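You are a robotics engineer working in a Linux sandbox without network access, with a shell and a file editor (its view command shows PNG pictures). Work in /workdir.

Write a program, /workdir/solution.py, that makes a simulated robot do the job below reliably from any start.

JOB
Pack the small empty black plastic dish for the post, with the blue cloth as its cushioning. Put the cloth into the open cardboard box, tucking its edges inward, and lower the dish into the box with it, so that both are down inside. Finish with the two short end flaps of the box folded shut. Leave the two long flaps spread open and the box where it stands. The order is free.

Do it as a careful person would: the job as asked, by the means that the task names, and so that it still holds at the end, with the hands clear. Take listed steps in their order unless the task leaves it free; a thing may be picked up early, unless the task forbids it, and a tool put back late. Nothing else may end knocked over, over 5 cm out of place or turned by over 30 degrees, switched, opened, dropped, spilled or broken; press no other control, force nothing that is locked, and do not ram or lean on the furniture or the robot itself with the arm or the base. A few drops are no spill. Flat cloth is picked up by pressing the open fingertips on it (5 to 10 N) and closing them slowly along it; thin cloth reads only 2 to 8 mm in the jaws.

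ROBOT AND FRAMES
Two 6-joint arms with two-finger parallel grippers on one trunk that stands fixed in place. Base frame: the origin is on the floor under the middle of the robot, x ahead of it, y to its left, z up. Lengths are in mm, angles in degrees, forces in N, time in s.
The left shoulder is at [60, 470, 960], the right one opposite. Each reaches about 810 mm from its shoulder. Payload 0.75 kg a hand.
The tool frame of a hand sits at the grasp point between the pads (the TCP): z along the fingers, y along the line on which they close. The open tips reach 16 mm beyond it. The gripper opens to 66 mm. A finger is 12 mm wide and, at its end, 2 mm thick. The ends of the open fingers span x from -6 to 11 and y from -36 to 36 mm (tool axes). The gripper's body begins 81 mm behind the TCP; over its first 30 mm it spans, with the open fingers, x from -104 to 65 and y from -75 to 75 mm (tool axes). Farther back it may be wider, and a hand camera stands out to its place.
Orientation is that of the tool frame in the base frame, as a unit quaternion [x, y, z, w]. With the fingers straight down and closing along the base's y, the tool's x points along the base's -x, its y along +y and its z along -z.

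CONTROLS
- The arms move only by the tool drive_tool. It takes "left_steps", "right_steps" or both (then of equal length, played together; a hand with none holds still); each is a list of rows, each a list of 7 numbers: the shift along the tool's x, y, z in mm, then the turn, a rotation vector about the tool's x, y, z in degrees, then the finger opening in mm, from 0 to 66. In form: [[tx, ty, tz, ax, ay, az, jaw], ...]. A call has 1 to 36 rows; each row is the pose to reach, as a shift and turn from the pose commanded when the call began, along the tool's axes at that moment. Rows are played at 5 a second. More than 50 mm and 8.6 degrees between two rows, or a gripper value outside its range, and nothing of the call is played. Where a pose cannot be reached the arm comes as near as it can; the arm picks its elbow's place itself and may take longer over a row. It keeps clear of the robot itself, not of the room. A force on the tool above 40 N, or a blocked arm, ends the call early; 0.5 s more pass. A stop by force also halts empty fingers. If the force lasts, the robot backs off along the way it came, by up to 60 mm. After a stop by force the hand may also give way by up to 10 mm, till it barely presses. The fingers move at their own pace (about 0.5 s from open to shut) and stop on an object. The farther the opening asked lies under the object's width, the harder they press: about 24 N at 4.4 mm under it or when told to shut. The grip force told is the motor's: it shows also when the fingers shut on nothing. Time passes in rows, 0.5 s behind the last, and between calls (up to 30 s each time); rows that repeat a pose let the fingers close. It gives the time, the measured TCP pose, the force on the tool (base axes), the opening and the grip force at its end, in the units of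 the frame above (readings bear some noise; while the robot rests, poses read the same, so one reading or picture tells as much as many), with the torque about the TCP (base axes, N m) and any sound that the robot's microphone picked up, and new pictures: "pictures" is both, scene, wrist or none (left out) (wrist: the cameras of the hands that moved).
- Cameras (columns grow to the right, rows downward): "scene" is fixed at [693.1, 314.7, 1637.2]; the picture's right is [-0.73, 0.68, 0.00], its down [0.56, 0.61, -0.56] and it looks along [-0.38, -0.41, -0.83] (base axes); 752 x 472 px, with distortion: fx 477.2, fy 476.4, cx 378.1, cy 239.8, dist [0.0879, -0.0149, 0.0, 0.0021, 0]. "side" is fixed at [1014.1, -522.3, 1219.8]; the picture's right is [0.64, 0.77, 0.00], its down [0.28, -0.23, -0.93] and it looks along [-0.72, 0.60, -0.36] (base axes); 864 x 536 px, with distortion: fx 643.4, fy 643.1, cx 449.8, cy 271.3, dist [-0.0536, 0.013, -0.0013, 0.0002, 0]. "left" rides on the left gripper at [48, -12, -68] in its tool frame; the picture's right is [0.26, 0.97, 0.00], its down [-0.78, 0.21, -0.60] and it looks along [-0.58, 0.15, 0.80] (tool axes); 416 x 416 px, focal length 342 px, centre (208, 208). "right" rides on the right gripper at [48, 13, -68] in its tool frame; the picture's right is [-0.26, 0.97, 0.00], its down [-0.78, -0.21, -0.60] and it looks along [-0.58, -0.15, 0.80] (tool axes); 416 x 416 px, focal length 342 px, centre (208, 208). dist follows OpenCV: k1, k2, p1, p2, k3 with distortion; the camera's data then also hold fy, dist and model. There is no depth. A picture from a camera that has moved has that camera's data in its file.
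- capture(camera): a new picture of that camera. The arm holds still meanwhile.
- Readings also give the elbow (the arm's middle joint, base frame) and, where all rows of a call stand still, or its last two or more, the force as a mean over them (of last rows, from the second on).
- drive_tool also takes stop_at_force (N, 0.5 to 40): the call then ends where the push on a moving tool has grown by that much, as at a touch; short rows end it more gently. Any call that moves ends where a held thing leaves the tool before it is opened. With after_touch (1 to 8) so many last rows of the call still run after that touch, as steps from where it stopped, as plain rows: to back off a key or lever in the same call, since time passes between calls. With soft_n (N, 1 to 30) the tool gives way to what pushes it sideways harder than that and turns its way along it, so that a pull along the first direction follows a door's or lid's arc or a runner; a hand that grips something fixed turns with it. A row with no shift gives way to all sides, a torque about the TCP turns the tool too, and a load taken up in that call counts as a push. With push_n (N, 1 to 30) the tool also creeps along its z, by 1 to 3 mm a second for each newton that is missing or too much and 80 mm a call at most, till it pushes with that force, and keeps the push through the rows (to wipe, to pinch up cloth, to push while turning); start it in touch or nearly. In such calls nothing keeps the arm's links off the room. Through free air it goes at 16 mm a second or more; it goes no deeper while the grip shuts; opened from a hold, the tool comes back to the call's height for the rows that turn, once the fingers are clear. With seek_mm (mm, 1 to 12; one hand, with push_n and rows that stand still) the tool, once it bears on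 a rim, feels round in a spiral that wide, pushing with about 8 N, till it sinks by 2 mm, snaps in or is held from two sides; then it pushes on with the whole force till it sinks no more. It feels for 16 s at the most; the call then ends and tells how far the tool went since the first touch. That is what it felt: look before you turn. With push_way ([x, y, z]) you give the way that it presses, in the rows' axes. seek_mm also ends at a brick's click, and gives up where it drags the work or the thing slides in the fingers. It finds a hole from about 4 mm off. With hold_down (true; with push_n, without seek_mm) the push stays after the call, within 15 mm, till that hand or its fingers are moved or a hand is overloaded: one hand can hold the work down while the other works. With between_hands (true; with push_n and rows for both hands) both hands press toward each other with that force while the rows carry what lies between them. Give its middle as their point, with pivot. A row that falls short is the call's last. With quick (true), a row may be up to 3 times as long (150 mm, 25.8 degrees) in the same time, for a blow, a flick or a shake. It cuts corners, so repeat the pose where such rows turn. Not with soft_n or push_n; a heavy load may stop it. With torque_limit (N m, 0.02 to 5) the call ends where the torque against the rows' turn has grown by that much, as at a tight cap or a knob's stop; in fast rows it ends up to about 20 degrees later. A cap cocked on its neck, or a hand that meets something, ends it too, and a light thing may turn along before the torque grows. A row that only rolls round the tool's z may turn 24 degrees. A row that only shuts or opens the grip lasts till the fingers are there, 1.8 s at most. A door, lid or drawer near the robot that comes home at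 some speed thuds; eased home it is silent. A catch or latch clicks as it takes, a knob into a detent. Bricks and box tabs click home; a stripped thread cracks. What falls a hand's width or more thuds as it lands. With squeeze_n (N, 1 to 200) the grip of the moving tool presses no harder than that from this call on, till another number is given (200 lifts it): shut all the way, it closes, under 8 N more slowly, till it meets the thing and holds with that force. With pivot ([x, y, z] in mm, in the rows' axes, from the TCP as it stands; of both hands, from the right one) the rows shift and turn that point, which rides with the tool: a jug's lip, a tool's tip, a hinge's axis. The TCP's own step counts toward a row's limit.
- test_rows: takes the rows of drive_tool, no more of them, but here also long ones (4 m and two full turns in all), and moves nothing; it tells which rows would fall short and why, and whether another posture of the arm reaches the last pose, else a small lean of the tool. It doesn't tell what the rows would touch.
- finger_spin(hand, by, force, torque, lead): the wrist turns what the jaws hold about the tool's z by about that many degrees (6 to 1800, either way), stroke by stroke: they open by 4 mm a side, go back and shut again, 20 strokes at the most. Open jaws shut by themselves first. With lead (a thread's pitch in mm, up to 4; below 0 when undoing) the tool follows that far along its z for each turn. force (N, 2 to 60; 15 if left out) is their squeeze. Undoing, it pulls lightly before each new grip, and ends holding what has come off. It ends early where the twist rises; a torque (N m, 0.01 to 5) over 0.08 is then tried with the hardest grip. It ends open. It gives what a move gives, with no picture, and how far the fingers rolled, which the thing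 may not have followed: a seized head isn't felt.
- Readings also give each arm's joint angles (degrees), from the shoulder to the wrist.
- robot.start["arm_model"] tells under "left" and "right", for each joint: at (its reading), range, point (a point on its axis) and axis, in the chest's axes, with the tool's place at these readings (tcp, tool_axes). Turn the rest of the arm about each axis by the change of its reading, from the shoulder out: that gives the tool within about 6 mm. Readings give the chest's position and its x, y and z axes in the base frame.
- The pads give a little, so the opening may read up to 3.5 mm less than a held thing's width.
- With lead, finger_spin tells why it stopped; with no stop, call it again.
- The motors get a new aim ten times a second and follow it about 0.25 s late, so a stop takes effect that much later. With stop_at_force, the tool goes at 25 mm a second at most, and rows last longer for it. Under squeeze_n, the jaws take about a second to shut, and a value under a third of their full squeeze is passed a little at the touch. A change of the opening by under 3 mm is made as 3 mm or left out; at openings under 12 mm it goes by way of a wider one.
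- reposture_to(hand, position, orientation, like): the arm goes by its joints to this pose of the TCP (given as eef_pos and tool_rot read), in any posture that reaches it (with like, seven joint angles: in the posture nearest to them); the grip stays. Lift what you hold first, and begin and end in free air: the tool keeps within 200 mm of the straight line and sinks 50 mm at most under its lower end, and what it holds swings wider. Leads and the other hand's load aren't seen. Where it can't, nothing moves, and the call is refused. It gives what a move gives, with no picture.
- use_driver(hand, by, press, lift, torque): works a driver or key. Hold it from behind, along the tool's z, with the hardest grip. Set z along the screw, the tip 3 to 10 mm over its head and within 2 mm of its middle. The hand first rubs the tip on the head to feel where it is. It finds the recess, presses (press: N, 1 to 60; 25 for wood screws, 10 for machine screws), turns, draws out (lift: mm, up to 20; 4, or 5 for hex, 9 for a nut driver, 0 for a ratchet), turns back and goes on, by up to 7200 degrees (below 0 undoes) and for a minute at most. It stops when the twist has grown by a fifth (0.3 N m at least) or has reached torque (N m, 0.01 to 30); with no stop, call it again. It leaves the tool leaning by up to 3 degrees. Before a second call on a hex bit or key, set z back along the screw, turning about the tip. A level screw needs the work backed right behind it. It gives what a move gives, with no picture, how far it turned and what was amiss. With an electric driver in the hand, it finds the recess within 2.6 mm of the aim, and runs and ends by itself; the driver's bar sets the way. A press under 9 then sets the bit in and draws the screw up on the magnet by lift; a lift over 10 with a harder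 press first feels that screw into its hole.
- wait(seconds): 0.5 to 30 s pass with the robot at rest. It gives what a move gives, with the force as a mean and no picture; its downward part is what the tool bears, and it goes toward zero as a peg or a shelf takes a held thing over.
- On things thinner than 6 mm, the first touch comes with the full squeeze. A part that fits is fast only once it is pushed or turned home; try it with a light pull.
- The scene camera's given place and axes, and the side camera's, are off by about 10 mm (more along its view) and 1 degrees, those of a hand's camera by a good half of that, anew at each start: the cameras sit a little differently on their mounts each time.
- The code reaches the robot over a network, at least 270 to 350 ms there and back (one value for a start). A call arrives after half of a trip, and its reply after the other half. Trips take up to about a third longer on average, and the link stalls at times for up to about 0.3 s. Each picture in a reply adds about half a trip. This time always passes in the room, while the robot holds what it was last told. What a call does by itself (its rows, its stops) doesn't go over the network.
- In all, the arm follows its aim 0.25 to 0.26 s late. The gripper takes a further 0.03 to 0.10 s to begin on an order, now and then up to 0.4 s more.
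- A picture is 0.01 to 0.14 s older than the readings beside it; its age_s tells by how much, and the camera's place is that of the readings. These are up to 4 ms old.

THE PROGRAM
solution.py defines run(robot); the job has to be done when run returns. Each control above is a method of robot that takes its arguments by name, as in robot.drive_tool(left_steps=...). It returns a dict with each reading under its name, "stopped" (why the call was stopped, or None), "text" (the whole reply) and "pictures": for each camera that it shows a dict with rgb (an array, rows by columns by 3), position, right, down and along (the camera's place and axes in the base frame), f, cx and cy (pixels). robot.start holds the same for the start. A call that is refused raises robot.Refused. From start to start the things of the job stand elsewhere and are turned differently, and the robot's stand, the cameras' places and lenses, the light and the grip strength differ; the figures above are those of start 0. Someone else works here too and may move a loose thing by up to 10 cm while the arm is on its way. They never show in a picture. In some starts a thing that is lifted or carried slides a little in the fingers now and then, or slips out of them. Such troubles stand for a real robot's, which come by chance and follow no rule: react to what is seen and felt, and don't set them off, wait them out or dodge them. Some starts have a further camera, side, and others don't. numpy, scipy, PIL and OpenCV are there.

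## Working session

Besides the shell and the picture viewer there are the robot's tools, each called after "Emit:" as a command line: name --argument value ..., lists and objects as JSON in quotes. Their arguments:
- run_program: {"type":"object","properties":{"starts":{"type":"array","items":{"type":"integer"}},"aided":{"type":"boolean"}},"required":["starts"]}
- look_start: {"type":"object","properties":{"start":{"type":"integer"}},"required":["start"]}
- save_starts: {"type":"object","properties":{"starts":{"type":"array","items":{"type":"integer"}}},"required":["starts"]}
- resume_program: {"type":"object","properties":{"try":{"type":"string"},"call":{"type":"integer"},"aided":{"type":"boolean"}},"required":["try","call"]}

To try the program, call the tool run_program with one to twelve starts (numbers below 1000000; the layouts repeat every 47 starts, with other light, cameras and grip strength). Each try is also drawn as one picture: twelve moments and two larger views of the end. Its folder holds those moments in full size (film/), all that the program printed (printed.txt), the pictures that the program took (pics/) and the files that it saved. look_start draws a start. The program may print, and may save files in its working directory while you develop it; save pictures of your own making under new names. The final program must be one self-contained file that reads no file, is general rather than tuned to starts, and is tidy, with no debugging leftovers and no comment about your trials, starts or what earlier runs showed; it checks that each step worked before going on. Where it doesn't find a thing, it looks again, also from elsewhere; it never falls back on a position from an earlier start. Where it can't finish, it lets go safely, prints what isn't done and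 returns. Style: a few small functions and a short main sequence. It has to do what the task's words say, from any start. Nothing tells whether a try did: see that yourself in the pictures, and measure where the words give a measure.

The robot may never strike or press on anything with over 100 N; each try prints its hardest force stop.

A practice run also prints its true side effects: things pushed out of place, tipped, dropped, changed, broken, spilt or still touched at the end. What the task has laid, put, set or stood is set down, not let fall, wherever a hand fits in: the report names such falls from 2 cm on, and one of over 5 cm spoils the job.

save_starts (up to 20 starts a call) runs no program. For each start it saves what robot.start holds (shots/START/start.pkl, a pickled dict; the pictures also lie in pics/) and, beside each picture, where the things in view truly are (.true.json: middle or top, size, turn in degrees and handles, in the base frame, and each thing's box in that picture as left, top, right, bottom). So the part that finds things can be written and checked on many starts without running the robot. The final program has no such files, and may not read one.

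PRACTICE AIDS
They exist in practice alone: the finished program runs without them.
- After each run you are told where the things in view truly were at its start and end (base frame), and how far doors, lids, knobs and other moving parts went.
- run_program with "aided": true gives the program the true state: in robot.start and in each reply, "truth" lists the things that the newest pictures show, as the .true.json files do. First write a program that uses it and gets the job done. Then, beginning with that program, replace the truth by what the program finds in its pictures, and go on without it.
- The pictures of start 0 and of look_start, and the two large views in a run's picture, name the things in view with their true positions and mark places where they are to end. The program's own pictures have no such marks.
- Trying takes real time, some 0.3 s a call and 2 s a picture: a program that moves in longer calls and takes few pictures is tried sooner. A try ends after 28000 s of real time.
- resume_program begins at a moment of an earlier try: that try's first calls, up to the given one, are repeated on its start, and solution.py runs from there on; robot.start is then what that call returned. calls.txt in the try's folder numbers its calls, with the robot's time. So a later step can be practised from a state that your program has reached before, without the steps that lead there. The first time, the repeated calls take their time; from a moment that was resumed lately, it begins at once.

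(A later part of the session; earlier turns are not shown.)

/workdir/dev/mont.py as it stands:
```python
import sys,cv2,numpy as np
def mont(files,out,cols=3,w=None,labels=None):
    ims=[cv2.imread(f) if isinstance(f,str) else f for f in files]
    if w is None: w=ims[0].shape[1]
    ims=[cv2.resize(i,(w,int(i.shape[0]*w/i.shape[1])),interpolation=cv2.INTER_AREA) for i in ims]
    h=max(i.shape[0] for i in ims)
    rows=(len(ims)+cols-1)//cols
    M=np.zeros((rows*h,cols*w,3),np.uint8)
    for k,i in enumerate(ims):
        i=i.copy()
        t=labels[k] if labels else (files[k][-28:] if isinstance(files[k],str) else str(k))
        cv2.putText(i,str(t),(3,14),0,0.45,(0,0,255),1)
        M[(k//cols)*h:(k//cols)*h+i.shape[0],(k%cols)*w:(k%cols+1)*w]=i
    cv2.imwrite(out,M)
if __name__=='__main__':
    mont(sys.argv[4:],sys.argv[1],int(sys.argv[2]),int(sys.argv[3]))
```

View /workdir/runs/013_start1/film.png

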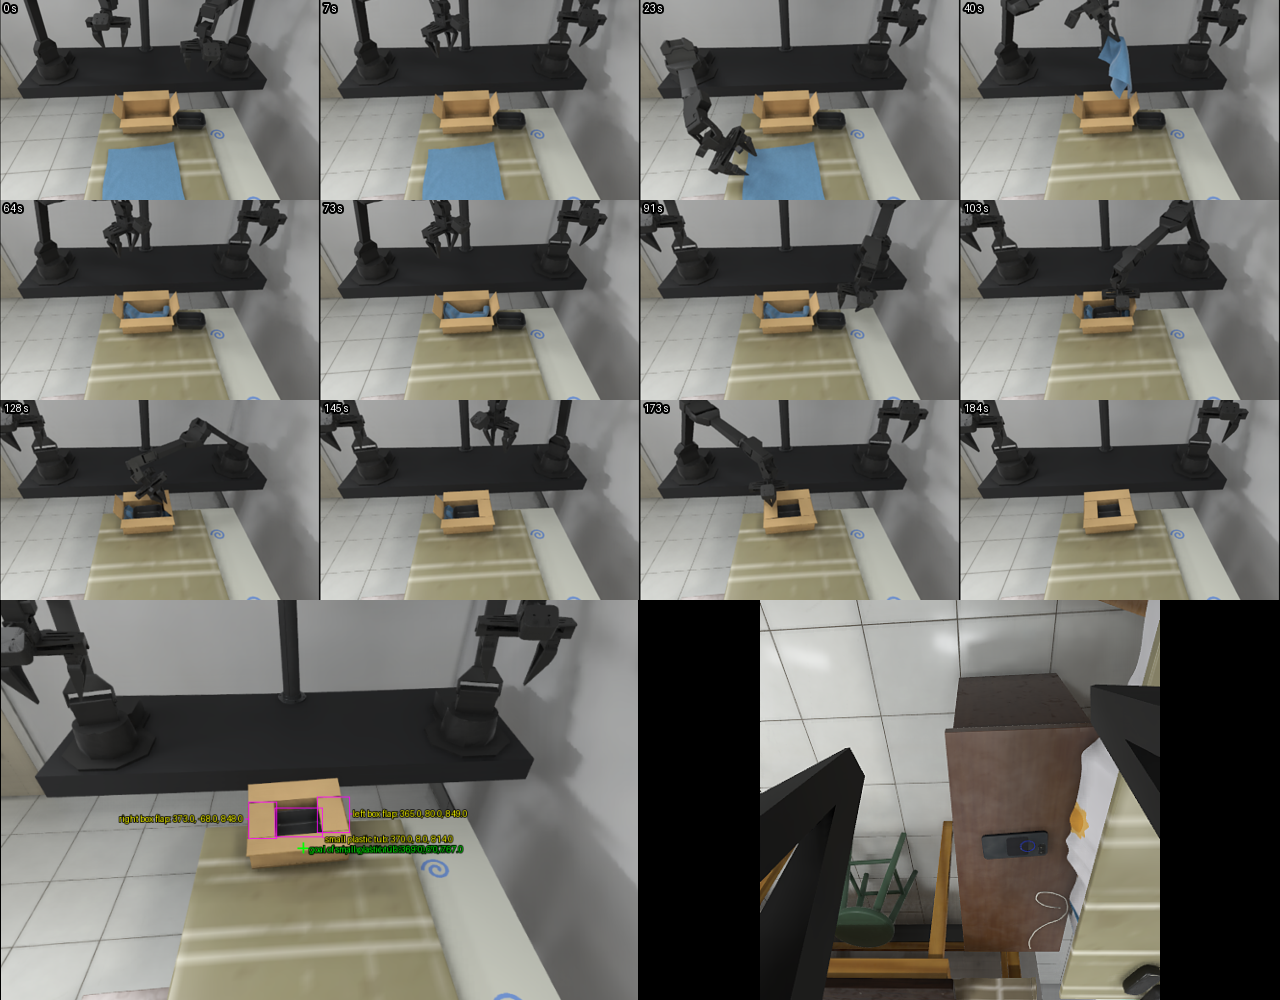

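View /workdir/runs/013_start4/film.png

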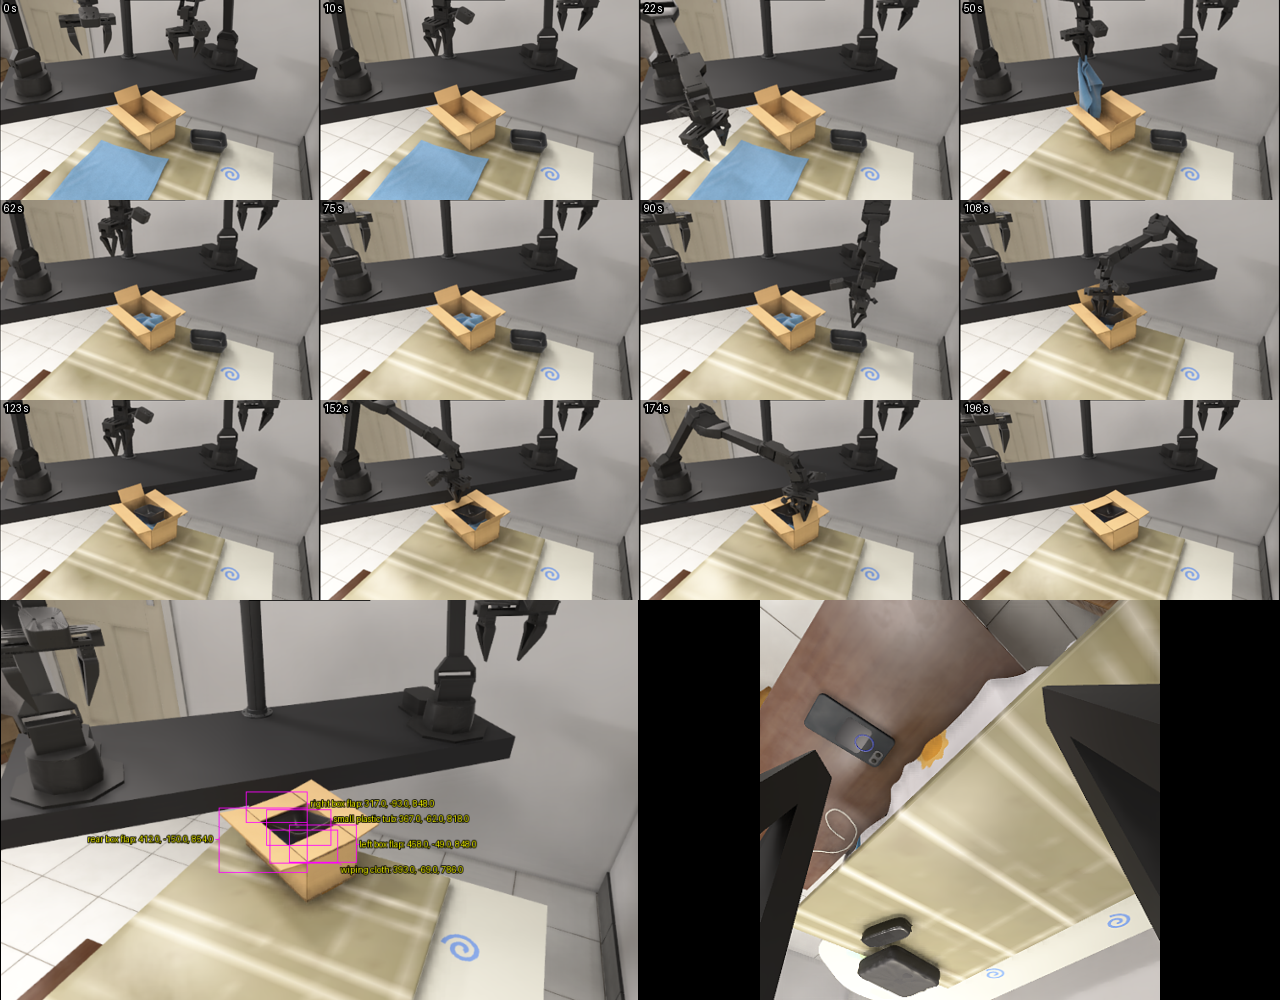

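```bash
cd /workdir; grep -v '^$' runs/013_start4/printed.txt | sed -n 1,200p | cut -c1-260 | grep -n -A26 'plan left' | head -70; cat dev/t15.py; cat dev/base.py
```

```text
45:   plan left {'pinch': '[566. 155. 794.] 16', 'seated': '[425. -64. 829.] 19'}
46-#29 r travel<park t=75/410 at=[ 280. -410. 1088.] err=[ 0.   2.3 -0.1] F=[11.  5.  7.] jaw=66.0/0.0 
47-#30 l travel<look_at t=79/414 at=[ 300.   11. 1057.] err=[0.1 0.4 3. ] F=[-11.  24. -11.] jaw=66.0/0.1 
48-   match 031_left 9x4 score=0.82 at=[383.7 -74.8] yaw=20
49-   fit 031_left at=[385.2 -78.8] yaw=20.0 error=[-1.1 -0.9 -0.1] share=0.95
50-      TRUE box [386.0, -85.0, 804.0] -161.0 0 flaps [-30.0, -30.1, -80.0, -80.0] ('dish', [542.0, 96.0, 780.0], '[-206.4 -120.4   19. ]', 42.0, 0, [761.0, 799.0]) ('cloth', '[-7.  -1.8 31. ]', 837.0, '[[47, 48, 14], [-63, -25, 9], [-69, -27, 9], [60, -14, 9]]'
51-#32 l travel<look_at t=83/420 at=[473. 131. 963.] err=[-0.  -3.3 -0.9] F=[-22.  18.  -7.] jaw=66.0/0.0 
52-   match 033_left 1x40 score=0.85 at=[540.  99.] yaw=63
53-   fit 033_left at=[543.2  98.7] yaw=61.5 error=[ 0.6 -1.  -0.2] share=0.92
54-      TRUE box [386.0, -85.0, 804.0] -161.0 0 flaps [-30.0, -30.1, -80.0, -80.0] ('dish', [542.0, 96.0, 780.0], '[-206.4 -120.4   19. ]', 42.0, 0, [761.0, 799.0]) ('cloth', '[-7.  -1.8 31. ]', 837.0, '[[47, 48, 14], [-63, -25, 9], [-69, -27, 9], [60, -14, 9]]'
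55:   plan left {'pinch': '[512. 116. 794.] 14', 'seated': '[387. -93. 829.] 22'}
56-#34 l travel<lower_dish t=90/431 at=[508. 129. 847.] err=[-2.   4.1 -0.8] F=[ 3. -2.  6.] jaw=66.0/0.0 
57-   match 035_left 1x40 score=0.68 at=[546.   96.1] yaw=61
58-#36 l move<lower_dish t=93/435 at=[515. 113. 793.] err=[1.  0.9 0.8] F=[-18.  13.   3.] jaw=44.0/0.1 
59-#37 l grip<lower_dish t=94/437 at=[515. 113. 793.] err=[ 2.  -1.   0.5] F=[-14.  10.   2.] jaw=1.9/33.2 
60-#38 l move<lower_dish t=96/439 at=[515. 113. 843.] err=[ 0.9 -0.8 -1.6] F=[-1.  1. -9.] jaw=1.9/33.0 
61-#39 l travel<lower_dish t=103/449 at=[387. -93. 953.] err=[-0.9  0.6 -0.8] F=[-9. 19. -2.] jaw=1.9/33.1 
62-#40 l move<lower_dish t=106/473 at=[387. -93. 828.] err=[ 1.6 -4.  10.8] F=[-14.  26.   6.] jaw=2.2/33.1 
63-#41 l grip<release t=108/489 at=[387. -93. 828.] err=[ 1.  -4.7 12.1] F=[-5. 10. -1.] jaw=13.9/0.0 
64-      TRUE box [381.0, -77.0, 804.0] -164.0 0 flaps [-30.1, -30.1, -80.0, -80.0] ('dish', [372.0, -72.0, 820.0], '[ 7.3 -7.3 59. ]', 9.0, 18, [783.0, 856.0]) ('cloth', '[-7.8 -1.9 25. ]', 824.0, '[[48, 49, 12], [-62, -25, 9], [-69, -27, 10], [60, -15, 9]]')
65-#43 l move<release t=111/501 at=[374. -84. 925.] err=[ 0.3 -1.1  1.6] F=[-0.  1. -9.] jaw=13.9/0.0 
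66-      TRUE box [381.0, -74.0, 804.0] -164.0 0 flaps [-30.1, -30.1, -80.0, -80.0] ('dish', [368.0, -63.0, 820.0], '[  9.5 -14.2  59. ]', 1.0, 18, [781.0, 858.0]) ('cloth', '[-7.8 -1.9 26. ]', 824.0, '[[48, 49, 13], [-62, -25, 9], [-69, -27, 10], [60, -14, 9]]')
67-   TEXT ["left joints allow a turn about the tool's z of: [260.0, -90.0]", 'stops so far: 1, the hardest at 40 N', 'stopped in row 2 (left hand): the force on the tool passed its limit at 40 N (the readings are from after the stop); the commanded pose is now t
68-#45 l travel<park t=112/503 at=[ 280.  410. 1089.] err=[  94.3 -493.8 -146.8] F=[-15.  30.  -6.] jaw=20.1/0.1 STOP stopped in row 2 (left hand): the force on the tool passed its limit at 40 N (the readings are from after the stop); the commanded pose is now th
69-Trouble: stopped in row 2 (left hand): the force on the tool passed its limit at 40 N (the readings are from after the stop); the commanded pose is now the measured one
70-#46 l travel<park t=117/508 at=[ 280.  410. 1089.] err=[ 1.9  1.7 -1.4] F=[12. -5.  6.] jaw=66.0/0.1 
71-#47 r travel<look_at t=120/511 at=[ 305. -139. 1070.] err=[-0.4  1.3 -0.6] F=[-10. -15. -10.] jaw=66.0/0.1 
72-   match 048_right 9x4 score=0.81 at=[376.4 -78. ] yaw=17
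73-   fit 048_right at=[377.9 -77. ] yaw=18.3 error=[2.9 0.4 2.7] share=0.91
74-      TRUE box [381.0, -74.0, 804.0] -164.0 0 flaps [-30.1, -30.1, -80.0, -80.0] ('dish', [368.0, -63.0, 820.0], '[  9.5 -14.2  59. ]', 1.0, 18, [781.0, 858.0]) ('cloth', '[-7.8 -1.9 26. ]', 824.0, '[[48, 49, 13], [-62, -25, 9], [-69, -27, 10], [60, -14, 9]]')
75-   share 0.48
76-#49 r travel<look_at t=123/516 at=[ 299. -138. 1070.] err=[ 0.6 -0.8 -0.9] F=[12. 16.  8.] jaw=66.0/0.1 
77-   match 050_right 9x4 score=0.81 at=[375.8 -75.9] yaw=17
78-   fit 050_right at=[378.1 -76.7] yaw=18.3 error=[2.8 0.4 2.7] share=0.89
79-      TRUE box [381.0, -74.0, 804.0] -164.0 0 flaps [-30.1, -30.1, -80.0, -80.0] ('dish', [368.0, -63.0, 820.0], '[  9.5 -14.2  59. ]', 1.0, 18, [781.0, 858.0]) ('cloth', '[-7.8 -1.9 26. ]', 824.0, '[[48, 49, 13], [-62, -25, 9], [-69, -27, 10], [60, -14, 9]]')
80-   share 0.49
81-   plan right {'astride': '[ 265. -114.  879.] 0', 'turned': '[ 303. -102.  871.] 41'}
exec(open('dev/base.py').read())
def plan2(ways, freedoms):
    def faults(numbers, arm, way):
        stations = way(*numbers).values()
        cramped = [12 - room(*station) for station in stations]
        strained = np.concatenate([arm.strain(pose) for pose, _, _ in stations])
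        return np.r_[numbers, np.maximum(cramped, 0) / 3, strained / 3]
    results = []
    for arm, way in sorted(ways, key=lambda option: norm(faults(np.zeros(freedoms), *option)))[:12]:
        fit = least_squares(faults, np.zeros(freedoms), args=(arm, way), ftol=0.01, max_nfev=25)
        results.append((fit.cost, arm, way, fit.x))
    return min(results, key=lambda result: result[0])
class R: pass
for s in range(int(sys.argv[1]),int(sys.argv[2])):
    st,B,D,C=load(s);r=R();r.start=st;b=Bench(r);b.places=dict(box=B,dish=D,cloth=C)
    c,arm,way,x=plan2(dish_ways(b,b.arms),7); S=way(*x)
    if c>1: print(s,'%.1f'%c,arm.side[0],way.args[1:],x.round(1),'room',[int(room(*v)) for v in S.values()],'lean',[int(np.degrees(np.arccos(-S[k][0][2,2]))) for k in('pinch','seated')],'dist box %d dish %d'%(arm.distance(B[:3,3]),arm.distance(D[:3,3])),'other %d %d'%tuple(next(a for a in b.arms if a is not arm).distance(P[:3,3]) for P in(B,D)))
import sys,pickle,time,json;sys.path.insert(0,'dev')
from mont import mont
from vis0 import truth
exec(''.join(open(f'src/{p}.py').read() for p in ('p1','p2','p2b','p3','p4','p5')))
np.set_printoptions(precision=1, suppress=True, linewidth=200)
def load(s):
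    st=pickle.load(open(f'shots/{s}/start.pkl','rb'));T=truth(s)
    b=T['open cardboard box'];d=T['small plastic tub'];c=T['wiping cloth'];e=np.subtract(c['own_corners'][1],c['own_corners'][0])
    return st,on_table(*b['centre'][:2],b['yaw']),on_table(*d['centre'][:2],d['yaw']+90),on_table(*c['centre'][:2],bearing(e))
```

```bash
cd /workdir; (python3 dev/t15.py 0 24 > /tmp/a.txt &  python3 dev/t15.py 24 47 > /tmp/b.txt; wait); cat /tmp/a.txt /tmp/b.txt
```

```text
0 1.0 l (0, 90, 0) [-0.5 -0.3  0.   0.  -1.2  0.2  0.1] room [101, 67, 40, 11] lean [10, 6] dist box 601 dish 568 other 497 749
2 3.3 l (0, -90, 0) [ 1.5 -0.5 -0.  -0.2 -1.8 -0.3 -0.4] room [56, 10, 41, 10] lean [23, 20] dist box 587 dish 581 other 574 776
4 3.9 l (0, 90, 180) [-1.  -0.   0.1 -0.2  1.6  0.7  0.4] room [79, 60, 38, 8] lean [18, 20] dist box 643 dish 610 other 504 743
5 2.0 l (180, 90, 180) [-0.4  0.   0.   0.1 -1.3 -0.3  0.2] room [67, 66, 39, 11] lean [11, 8] dist box 612 dish 605 other 512 758
6 3.8 l (0, -90, 0) [ 1.7 -0.3 -0.1  0.  -1.7 -1.1 -0.1] room [35, 10, 38, 10] lean [26, 17] dist box 633 dish 693 other 549 778
7 1.6 l (0, 90, 180) [-0.2 -0.  -0.  -0.1  1.1  0.2  0.1] room [62, 61, 40, 11] lean [10, 4] dist box 602 dish 549 other 545 750
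8 2.8 l (180, 90, 0) [ 1.2 -0.  -0.2  0.2  1.8 -0.4  0.6] room [31, 11, 37, 10] lean [20, 20] dist box 580 dish 575 other 529 708
9 2.6 l (180, -90, 0) [ 0.9 -0.2  0.   0.1  1.5  0.3 -0.2] room [61, 11, 40, 11] lean [16, 11] dist box 629 dish 678 other 525 794
10 3.3 l (90, 90, 180) [ 0.1 -0.1 -0.   0.8  0.1 -1.9 -0.2] room [37, 25, 26, 9] lean [9, 3] dist box 565 dish 598 other 570 757
13 4.0 l (180, 90, 0) [-1.6 -0.7  0.1 -0.2  1.8 -0.6  0.3] room [80, 57, 40, 8] lean [24, 20] dist box 616 dish 641 other 567 793
15 4.0 l (180, 90, 0) [-1.  -0.1 -0.2 -0.3  1.6  0.8  0.4] room [60, 58, 39, 7] lean [16, 20] dist box 668 dish 672 other 531 779
16 3.5 l (0, 90, 0) [ 0.6  0.6  0.   0.3 -1.1 -1.7  0.3] room [11, 10, 38, 11] lean [17, 3] dist box 602 dish 683 other 583 772
18 4.0 l (0, 90, 0) [ 1.8  0.1  0.2 -0.2 -2.  -0.3  0.5] room [37, 10, 35, 10] lean [28, 24] dist box 624 dish 589 other 475 670
19 2.0 l (0, -90, 180) [ 0.4  0.   0.   0.1  1.3 -0.3 -0.2] room [92, 56, 39, 11] lean [11, 8] dist box 609 dish 609 other 491 760
21 5.9 l (0, 90, 0) [ 0.2 -0.1  1.2  0.8 -1.3 -2.   0.6] room [11, 10, 33, 8] lean [9, 11] dist box 663 dish 636 other 430 685
22 3.3 l (180, -90, 0) [ 0.4  1.6  0.   0.1  1.3 -0.3 -0.2] room [29, 10, 40, 11] lean [23, 7] dist box 597 dish 602 other 585 756
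23 3.0 l (0, 90, 0) [-0.7  0.   0.4  0.4 -1.5 -0.7  0.4] room [117, 63, 38, 10] lean [13, 14] dist box 654 dish 592 other 458 728
25 1.7 l (180, 90, 180) [-0.2  0.   0.   0.1 -1.2 -0.2  0.1] room [60, 60, 40, 11] lean [10, 5] dist box 596 dish 589 other 526 841
26 4.4 l (0, 90, 180) [-1.4 -0.1  0.  -0.3  1.8  0.2  0.4] room [104, 56, 38, 8] lean [22, 22] dist box 660 dish 648 other 476 727
28 4.7 l (0, -90, 0) [-0.7  0.1  0.4  0.6 -1.7 -1.7  0.6] room [18, 11, 38, 10] lean [14, 22] dist box 679 dish 618 other 417 681
29 1.2 l (0, 90, 0) [-0.6  0.   0.1  0.  -1.2  0.2  0. ] room [66, 64, 38, 9] lean [13, 8] dist box 601 dish 620 other 581 804
31 3.8 l (180, 90, 180) [ 1.1  0.4 -0.2 -0.3 -1.8  0.9 -0.5] room [38, 15, 42, 11] lean [20, 22] dist box 633 dish 661 other 556 738
32 2.9 r (180, -90, 180) [ 1.4  0.5 -0.1 -0.1 -1.8 -0.3 -0.4] room [12, 12, 42, 10] lean [24, 18] dist box 454 dish 690 other 690 775
34 4.0 l (90, 90, 0) [-0.   1.2 -0.  -0.9 -0.1  1.4 -0. ] room [70, 60, 25, 6] lean [19, 0] dist box 598 dish 684 other 488 782
35 2.6 l (0, -90, 180) [ 1.2  0.4  0.   0.1  1.7  0.3 -0.3] room [50, 10, 42, 10] lean [22, 16] dist box 614 dish 598 other 581 761
36 2.2 l (180, 90, 0) [-0.6 -0.1 -0.  -0.1  1.4  0.1  0.2] room [55, 55, 39, 11] lean [13, 10] dist box 620 dish 591 other 536 727
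37 2.8 l (0, -90, 0) [-1.5 -0.1 -0.  -0.2 -1.5  0.8 -0. ] room [62, 57, 38, 10] lean [23, 16] dist box 621 dish 616 other 601 802
39 2.9 l (0, -90, 0) [ 0.8  0.  -0.  -0.2 -1.7  0.6 -0.4] room [68, 21, 41, 11] lean [15, 15] dist box 635 dish 600 other 482 701
40 3.1 l (180, -90, 0) [ 0.9 -0.   0.   0.3  1.7 -0.6 -0.4] room [92, 61, 41, 10] lean [16, 17] dist box 648 dish 603 other 452 721
42 2.0 l (180, -90, 0) [ 0.4  0.4 -0.1  0.1  1.3 -0.3 -0.2] room [56, 11, 39, 11] lean [14, 7] dist box 620 dish 642 other 560 796
43 3.5 l (180, 90, 180) [-0.8  0.  -0.   0.3 -1.6 -1.   0.5] room [31, 11, 41, 9] lean [15, 19] dist box 655 dish 598 other 594 793
44 2.0 l (0, 90, 180) [-0.4  0.4 -0.1 -0.1  1.3  0.2  0.2] room [55, 55, 39, 11] lean [14, 7] dist box 630 dish 686 other 470 726
```

```bash
cd /workdir; grep -v '^$' runs/013_start14/printed.txt | cut -c1-200 | sed -n '/#4[0-9] .*look_at/,/#60/p' | grep -v match | head -50; grep -h 'move<fold_flap\|grip<fold_flap' runs/013_start{1,3,11,12}/printed.txt | cut -c1-120 | head -50
```

```text
#43 l travel<look_at t=106/435 at=[ 379.   98. 1069.] err=[ 0.8 -0.3  2.8] F=[-1.  3. -9.] jaw=65.8/0.1 
   fit 044_left at=[467.   37.2] yaw=61.4 error=[ 0.4  0.3 -1.2] share=0.93
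      TRUE box [474.0, 41.0, 804.0] 62.0 0 flaps [-52.6, -30.1, -80.0, -80.0] ('dish', [466.0, 32.0, 809.0], '[-11.7   2.8  48. ]', -1.0, 7, [781.0, 837.0]) ('cloth', '[-0.3 -5.8 28. ]', 853.0, '[[89,
   share 0.49
   plan left {'astride': '[403. -64. 880.] 18', 'turned': '[422. -29. 870.] 44'}
#45 l travel<look_at t=110/442 at=[ 347.   51. 1065.] err=[-2.  -1.8 -0.4] F=[ 2. -2.  5.] jaw=65.8/0.1 
   fit 046_left at=[466.2  36.3] yaw=61.4 error=[ 0.7 -0.1 -1. ] share=0.79
      TRUE box [474.0, 41.0, 804.0] 62.0 0 flaps [-52.6, -30.1, -80.0, -80.0] ('dish', [466.0, 32.0, 809.0], '[-11.7   2.8  48. ]', -1.0, 7, [781.0, 837.0]) ('cloth', '[-0.3 -5.8 28. ]', 853.0, '[[89,
   flap 0 expected -30.0 reads -48
   plan left {'astride': '[395. -72. 874.] 26', 'turned': '[417. -30. 871.] 45'}
#47 l travel<fold_flap t=116/450 at=[392. -77. 927.] err=[ 0.6  4.6 -4. ] F=[-13.  28.  -3.] jaw=65.8/0.0 
#48 l move<fold_flap t=117/451 at=[395. -72. 874.] err=[-2.7 -1.8 -1.4] F=[ 2. -7.  6.] jaw=65.8/0.0 
#49 l move<fold_flap t=121/475 at=[407. -50. 877.] err=[ 0.6 -3.3 14.3] F=[ 12. -27.   4.] jaw=4.5/3.1 
#50 l move<fold_flap t=124/506 at=[417. -30. 870.] err=[ 0.6 -3.  16.1] F=[ 8. -7.  2.] jaw=1.8/33.1 
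#51 l grip<fold_flap t=126/513 at=[417. -30. 870.] err=[ 0.2 -2.8 15.6] F=[-4.  5. -1.] jaw=19.8/0.2 
#52 l move<fold_flap t=128/515 at=[433.  -2. 920.] err=[-0.9 -4.5  5.2] F=[ 12. -12.  -4.] jaw=19.8/0.2 
#53 l travel<fold_flap t=130/519 at=[419. -27. 935.] err=[-0.2 -3.   2.3] F=[-14.  20.  -4.] jaw=0.0/26.4 
#54 l move<fold_flap t=133/529 at=[426. -15. 863.] err=[-1.1  2.  -2.3] F=[ 2. -4.  5.] jaw=0.0/26.0 
   TEXT ["left joints allow a turn about the tool's z of: [200.0, -140.0]"]
#55 l press<fold_flap t=135/532 at=[426. -15. 863.] err=[ -0.5   2.7 -20.2] F=[ 1. -2.  6.] jaw=0.0/25.3 
#56 l move<fold_flap t=137/534 at=[426. -15. 931.] err=[0.8 0.7 5.3] F=[-2.  2. -7.] jaw=0.0/25.8 
#57 l travel<look_at t=140/537 at=[ 346.   50. 1065.] err=[1.8 0.2 1.2] F=[-14.  23. -14.] jaw=66.0/0.1 
   fit 058_left at=[451.4   2.1] yaw=61.4 error=[-4.2 -0.3 -1.9] share=0.84
      TRUE box [458.0, 7.0, 804.0] 62.0 0 flaps [60.0, -30.4, -80.0, -80.0] ('dish', [450.0, -4.0, 809.0], '[-13.5   1.9  48. ]', -2.0, 7, [781.0, 836.0]) ('cloth', '[-0.8 -4.9 26. ]', 847.0, '[[73, 5
   flap 0 expected 90.0 reads 60
   plan left {'astride': '[503. 110. 879.] 14', 'turned': '[484.  75. 871.] 43'}
#59 l travel<look_at t=144/544 at=[ 399.  115. 1077.] err=[-2.8 -2.5  0.2] F=[-19.  21. -15.] jaw=66.0/0.1 
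   fit 060_left at=[454.7   4.7] yaw=61.1 error=[-4.5  0.5 -2.7] share=0.95
      TRUE box [458.0, 7.0, 804.0] 62.0 0 flaps [60.0, -30.4, -80.0, -80.0] ('dish', [450.0, -4.0, 809.0], '[-13.5   1.9  48. ]', -2.0, 7, [781.0, 836.0]) ('cloth', '[-0.8 -4.9 26. ]', 847.0, '[[73, 5
   flap 180 expected -30.0 reads -32
   plan left {'astride': '[508. 113. 878.] 14', 'turned': '[488.  78. 871.] 43'}
#61 l travel<fold_flap t=149/550 at=[509. 115. 936.] err=[-1.5  4.2 -2.5] F=[ 5. -3.  6.] jaw=66.0/0.1 
#62 l move<fold_flap t=151/552 at=[508. 113. 882.] err=[0.3 0.1 0.4] F=[ 5. -2.  7.] jaw=66.0/0.0 
#63 l move<fold_flap t=153/568 at=[499.  97. 883.] err=[3.3 0.3 0.5] F=[-15.  14.  -0.] jaw=1.8/32.8 
#64 l move<fold_flap t=156/594 at=[488.  78. 875.] err=[ 1.7 -1.9 -0.6] F=[-11.  16.   0.] jaw=1.8/33.0 
#65 l grip<fold_flap t=158/600 at=[488.  78. 875.] err=[ 2.1 -2.7  0.1] F=[-18.  27.   0.] jaw=19.8/0.1 
#66 l move<fold_flap t=160/602 at=[471.  47. 923.] err=[ 0.7 -2.2  0.6] F=[-2.  4. -8.] jaw=19.8/0.0 
#67 l travel<fold_flap t=162/605 at=[489.  79. 942.] err=[-1.3 -0.8  2.2] F=[ 22. -22.   3.] jaw=0.0/25.5 
#68 l move<fold_flap t=165/616 at=[482.  66. 870.] err=[ 2.6 -0.2 -1.8] F=[ 4. -2.  6.] jaw=0.0/25.8 
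   TEXT ["left joints allow a turn about the tool's z of: [190.0, -160.0]"]
#69 l press<fold_flap t=167/620 at=[482.  66. 870.] err=[ 2.7 -0.3 -2.2] F=[ 7. -5. 11.] jaw=0.0/25.9 
#70 l move<fold_flap t=169/625 at=[482.  66. 938.] err=[0.7 0.8 2.2] F=[-2.  2. -8.] jaw=0.0/26.4 
#71 l travel<look_at t=171/627 at=[ 402.  116. 1077.] err=[0.1 0.1 4.8] F=[ -4.   5. -11.] jaw=65.7/0.1 
   fit 072_left at=[447.8  -1.3] yaw=59.6 error=[-5.2 -0.2 -2. ] share=0.98
      TRUE box [453.0, 4.0, 804.0] 60.0 0 flaps [60.1, 90.0, -80.0, -80.0] ('dish', [445.0, -7.0, 809.0], '[-13.5   1.4  48. ]', -2.0, 7, [781.0, 836.0]) ('cloth', '[-0.6 -5.  26. ]', 844.0, '[[72, 53
   flap 180 expected 90.0 reads 86
Trouble: a short flap is not shut
#73 l travel<park t=176/635 at=[ 280.  410. 1095.] err=[ 1.6 -1.4 -2.8] F=[11. -5.  6.] jaw=65.7/0.1 
   plan left {'astride': '[406. -55. 874.] 20', 'turned': '[400. -66. 870.] 45'}
#74 l travel<look_at t=180/640 at=[ 326.   25. 1066.] err=[-2.4  0.9 -0.8] F=[-15.  25. -14.] jaw=65.7/0.0 
#49 l move<fold_flap t=124/451 at=[363. 105. 891.] err=[ 1.2 -0.  -1.9] F=[ 1. -3.  7.] jaw=66.0/0.0 
#50 l move<fold_flap t=126/460 at=[363.  92. 891.] err=[ 4.4 -2.   1.1] F=[-7. 14. -0.] jaw=2.1/19.9 
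#51 l move<fold_flap t=128/481 at=[363.  72. 883.] err=[ 2.7 -3.2  0.4] F=[-12.  24.   1.] jaw=2.0/20.0 
#52 l grip<fold_flap t=130/486 at=[363.  72. 883.] err=[ 2.1 -3.1 -1.3] F=[-8. 18.  0.] jaw=20.0/0.0 
#53 l move<fold_flap t=132/488 at=[364.  39. 932.] err=[ 2.6 -2.  -0.7] F=[ 1.  0. -5.] jaw=20.0/0.1 
#55 l move<fold_flap t=137/494 at=[364.  58. 878.] err=[ 2.  -1.3  0.5] F=[-8. 15.  1.] jaw=0.0/15.4 
#57 l move<fold_flap t=140/499 at=[364.  58. 946.] err=[-0.9  0.2 -3.1] F=[-0.  1. -8.] jaw=0.0/15.9 
#64 r move<fold_flap t=159/523 at=[ 368. -124.  879.] err=[-0.  -0.5 -1.3] F=[2. 0. 6.] jaw=63.4/0.0 
#65 r move<fold_flap t=162/532 at=[ 366. -106.  879.] err=[ 2.8  1.7 -0.5] F=[-10. -14.   0.] jaw=2.0/19.9 
#66 r move<fold_flap t=165/542 at=[364. -85. 871.] err=[3.1 3.3 2.9] F=[-11. -22.   5.] jaw=2.1/20.0 
#67 r grip<fold_flap t=166/548 at=[364. -85. 871.] err=[ 2.3  3.3 -0.5] F=[1. 1. 4.] jaw=20.1/0.1 
#68 r move<fold_flap t=168/550 at=[360. -50. 919.] err=[ 2.2  0.6 -2.2] F=[ 1.  2. -6.] jaw=20.1/0.0 
#70 r move<fold_flap t=173/556 at=[362. -72. 866.] err=[0.9 2.8 3.1] F=[ -9. -13.   0.] jaw=0.0/14.8 
#72 r move<fold_flap t=176/568 at=[362. -72. 934.] err=[-1.  -0.2 -7.2] F=[-1.  0. -7.] jaw=0.0/15.5 
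#51 r move<fold_flap t=128/521 at=[ 504. -139.  875.] err=[-0.4  0.4 -0.4] F=[2. 2. 6.] jaw=65.8/0.1 
#52 r move<fold_flap t=131/536 at=[ 491. -125.  875.] err=[ 2.7 -2.1  0.4] F=[24. 17.  0.] jaw=1.7/33.1 
#53 r move<fold_flap t=134/558 at=[ 476. -110.  867.] err=[2.8 1.9 1.4] F=[-14. -20.   2.] jaw=1.7/33.2 
#54 r grip<fold_flap t=136/566 at=[ 476. -110.  867.] err=[1.6 2.7 0.5] F=[-13. -19.   1.] jaw=19.9/0.0 
#55 r move<fold_flap t=137/568 at=[452. -85. 915.] err=[ 2.4  1.5 -1.8] F=[ 2.  0. -9.] jaw=19.9/0.0 
#57 r move<fold_flap t=143/574 at=[ 467. -101.  862.] err=[ 1.7 -0.6  4.6] F=[ 9.  6. 13.] jaw=0.0/25.6 
#59 r move<fold_flap t=146/579 at=[ 467. -101.  930.] err=[0.5 3.  1.3] F=[ 1. -0. -7.] jaw=0.0/26.0 
#65 r move<fold_flap t=159/597 at=[332.  35. 875.] err=[-1.9 -1.9 -2.2] F=[2. 3. 6.] jaw=66.1/0.0 
#66 r move<fold_flap t=162/605 at=[345.  21. 875.] err=[-2.2 -1.  -4.2] F=[16. 28.  0.] jaw=1.7/32.8 
#67 r move<fold_flap t=165/621 at=[360.   6. 867.] err=[0.2 0.1 3.8] F=[-2. -1.  8.] jaw=2.0/33.3 
#68 r grip<fold_flap t=166/629 at=[360.   6. 867.] err=[-1.  -1.5 -3.1] F=[3. 2. 5.] jaw=19.9/0.0 
#69 r move<fold_flap t=168/632 at=[384. -20. 915.] err=[-0.1 -0.3 -2.7] F=[ 1.  2. -8.] jaw=19.9/0.1 
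#71 r move<fold_flap t=173/638 at=[369.  -4. 862.] err=[-2.6  0.4  4.3] F=[ 8. 14. 16.] jaw=0.0/25.7 
#73 r move<fold_flap t=177/645 at=[369.  -4. 930.] err=[ 2.5  0.8 -2.7] F=[ 2.  2. -8.] jaw=0.0/26.4 
#51 l move<fold_flap t=122/512 at=[ 291. -110.  879.] err=[-1.3  3.  -0.9] F=[ 2. -6.  5.] jaw=65.9/0.1 
#52 l move<fold_flap t=125/523 at=[305. -94. 878.] err=[-1.5  2.1  2.6] F=[ 11. -31.   0.] jaw=1.9/33.1 
#53 l move<fold_flap t=127/542 at=[318. -79. 870.] err=[ 0.1 -0.5 10.2] F=[ 2. -5.  4.] jaw=1.9/32.4 
#54 l grip<fold_flap t=128/554 at=[318. -79. 870.] err=[-0.3 -0.2  9.5] F=[ 4. -4.  5.] jaw=19.8/0.1 
#55 l move<fold_flap t=130/556 at=[340. -52. 918.] err=[-0.7 -0.1  6.1] F=[-3.  3. -9.] jaw=19.8/0.0 
#57 l move<fold_flap t=136/567 at=[327. -68. 865.] err=[-5.8 -1.4  3.6] F=[  4. -18.  13.] jaw=0.0/24.7 
#59 l move<fold_flap t=140/576 at=[327. -68. 933.] err=[4.8 1.3 0.3] F=[-2.  3. -9.] jaw=0.0/25.0 
#65 l move<fold_flap t=152/594 at=[463.  73. 881.] err=[-2.1  0.6 -3.6] F=[ 4. -4.  6.] jaw=65.9/0.0 
#66 l move<fold_flap t=155/606 at=[451.  59. 881.] err=[ 1.3 -0.7 -2.3] F=[-11.  12.   2.] jaw=1.9/33.3 
#67 l move<fold_flap t=158/621 at=[437.  41. 873.] err=[ 0.5 -5.3  6.8] F=[-12.  24.   6.] jaw=1.9/33.6 
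#68 l grip<fold_flap t=160/626 at=[437.  41. 873.] err=[-1.2 -4.9  0. ] F=[-3.  7.  2.] jaw=19.8/0.0 
#69 l move<fold_flap t=162/628 at=[415.  15. 921.] err=[-1.3 -2.5 -2.4] F=[-1.  5. -9.] jaw=19.8/0.0 
#71 l move<fold_flap t=167/634 at=[429.  32. 868.] err=[ 0.4 -0.2 -0.3] F=[ 5. -5.  6.] jaw=0.0/25.9 
#73 l move<fold_flap t=170/641 at=[429.  32. 936.] err=[ 1.4 -1.3 -1.8] F=[-1.  3. -9.] jaw=0.0/25.6 
#63 l move<fold_flap t=140/520 at=[436. -49. 886.] err=[ 0.8 -0.8 -0.2] F=[-18.  24.  -1.] jaw=66.0/0.1 
#64 l move<fold_flap t=144/538 at=[430. -23. 877.] err=[-0.2 -2.1  3.1] F=[ 17. -25.   0.] jaw=1.8/33.0 
#65 l move<fold_flap t=146/553 at=[427. -13. 871.] err=[ 0.8 -1.9  5.1] F=[ 14. -16.  -0.] jaw=1.8/32.9 
#66 l grip<fold_flap t=147/555 at=[427. -13. 871.] err=[ 0.8 -1.6  5.2] F=[ 10. -12.  -5.] jaw=19.8/0.2 
#67 l move<fold_flap t=149/557 at=[420.  19. 920.] err=[ 1.6 -2.7  4.1] F=[ 13. -13.  -4.] jaw=19.8/0.1 
#69 l move<fold_flap t=154/566 at=[423.   6. 865.] err=[-1.3 -0.8  4.1] F=[  9. -12.   5.] jaw=0.0/25.4 
#71 l move<fold_flap t=157/577 at=[423.   6. 933.] err=[ 0.1  0.2 -7.5] F=[-2.  1. -9.] jaw=0.0/25.8 
#77 l move<fold_flap t=173/598 at=[389. 178. 879.] err=[ 0.2  0.5 -0.2] F=[ 3. -4.  6.] jaw=65.8/0.0 
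```

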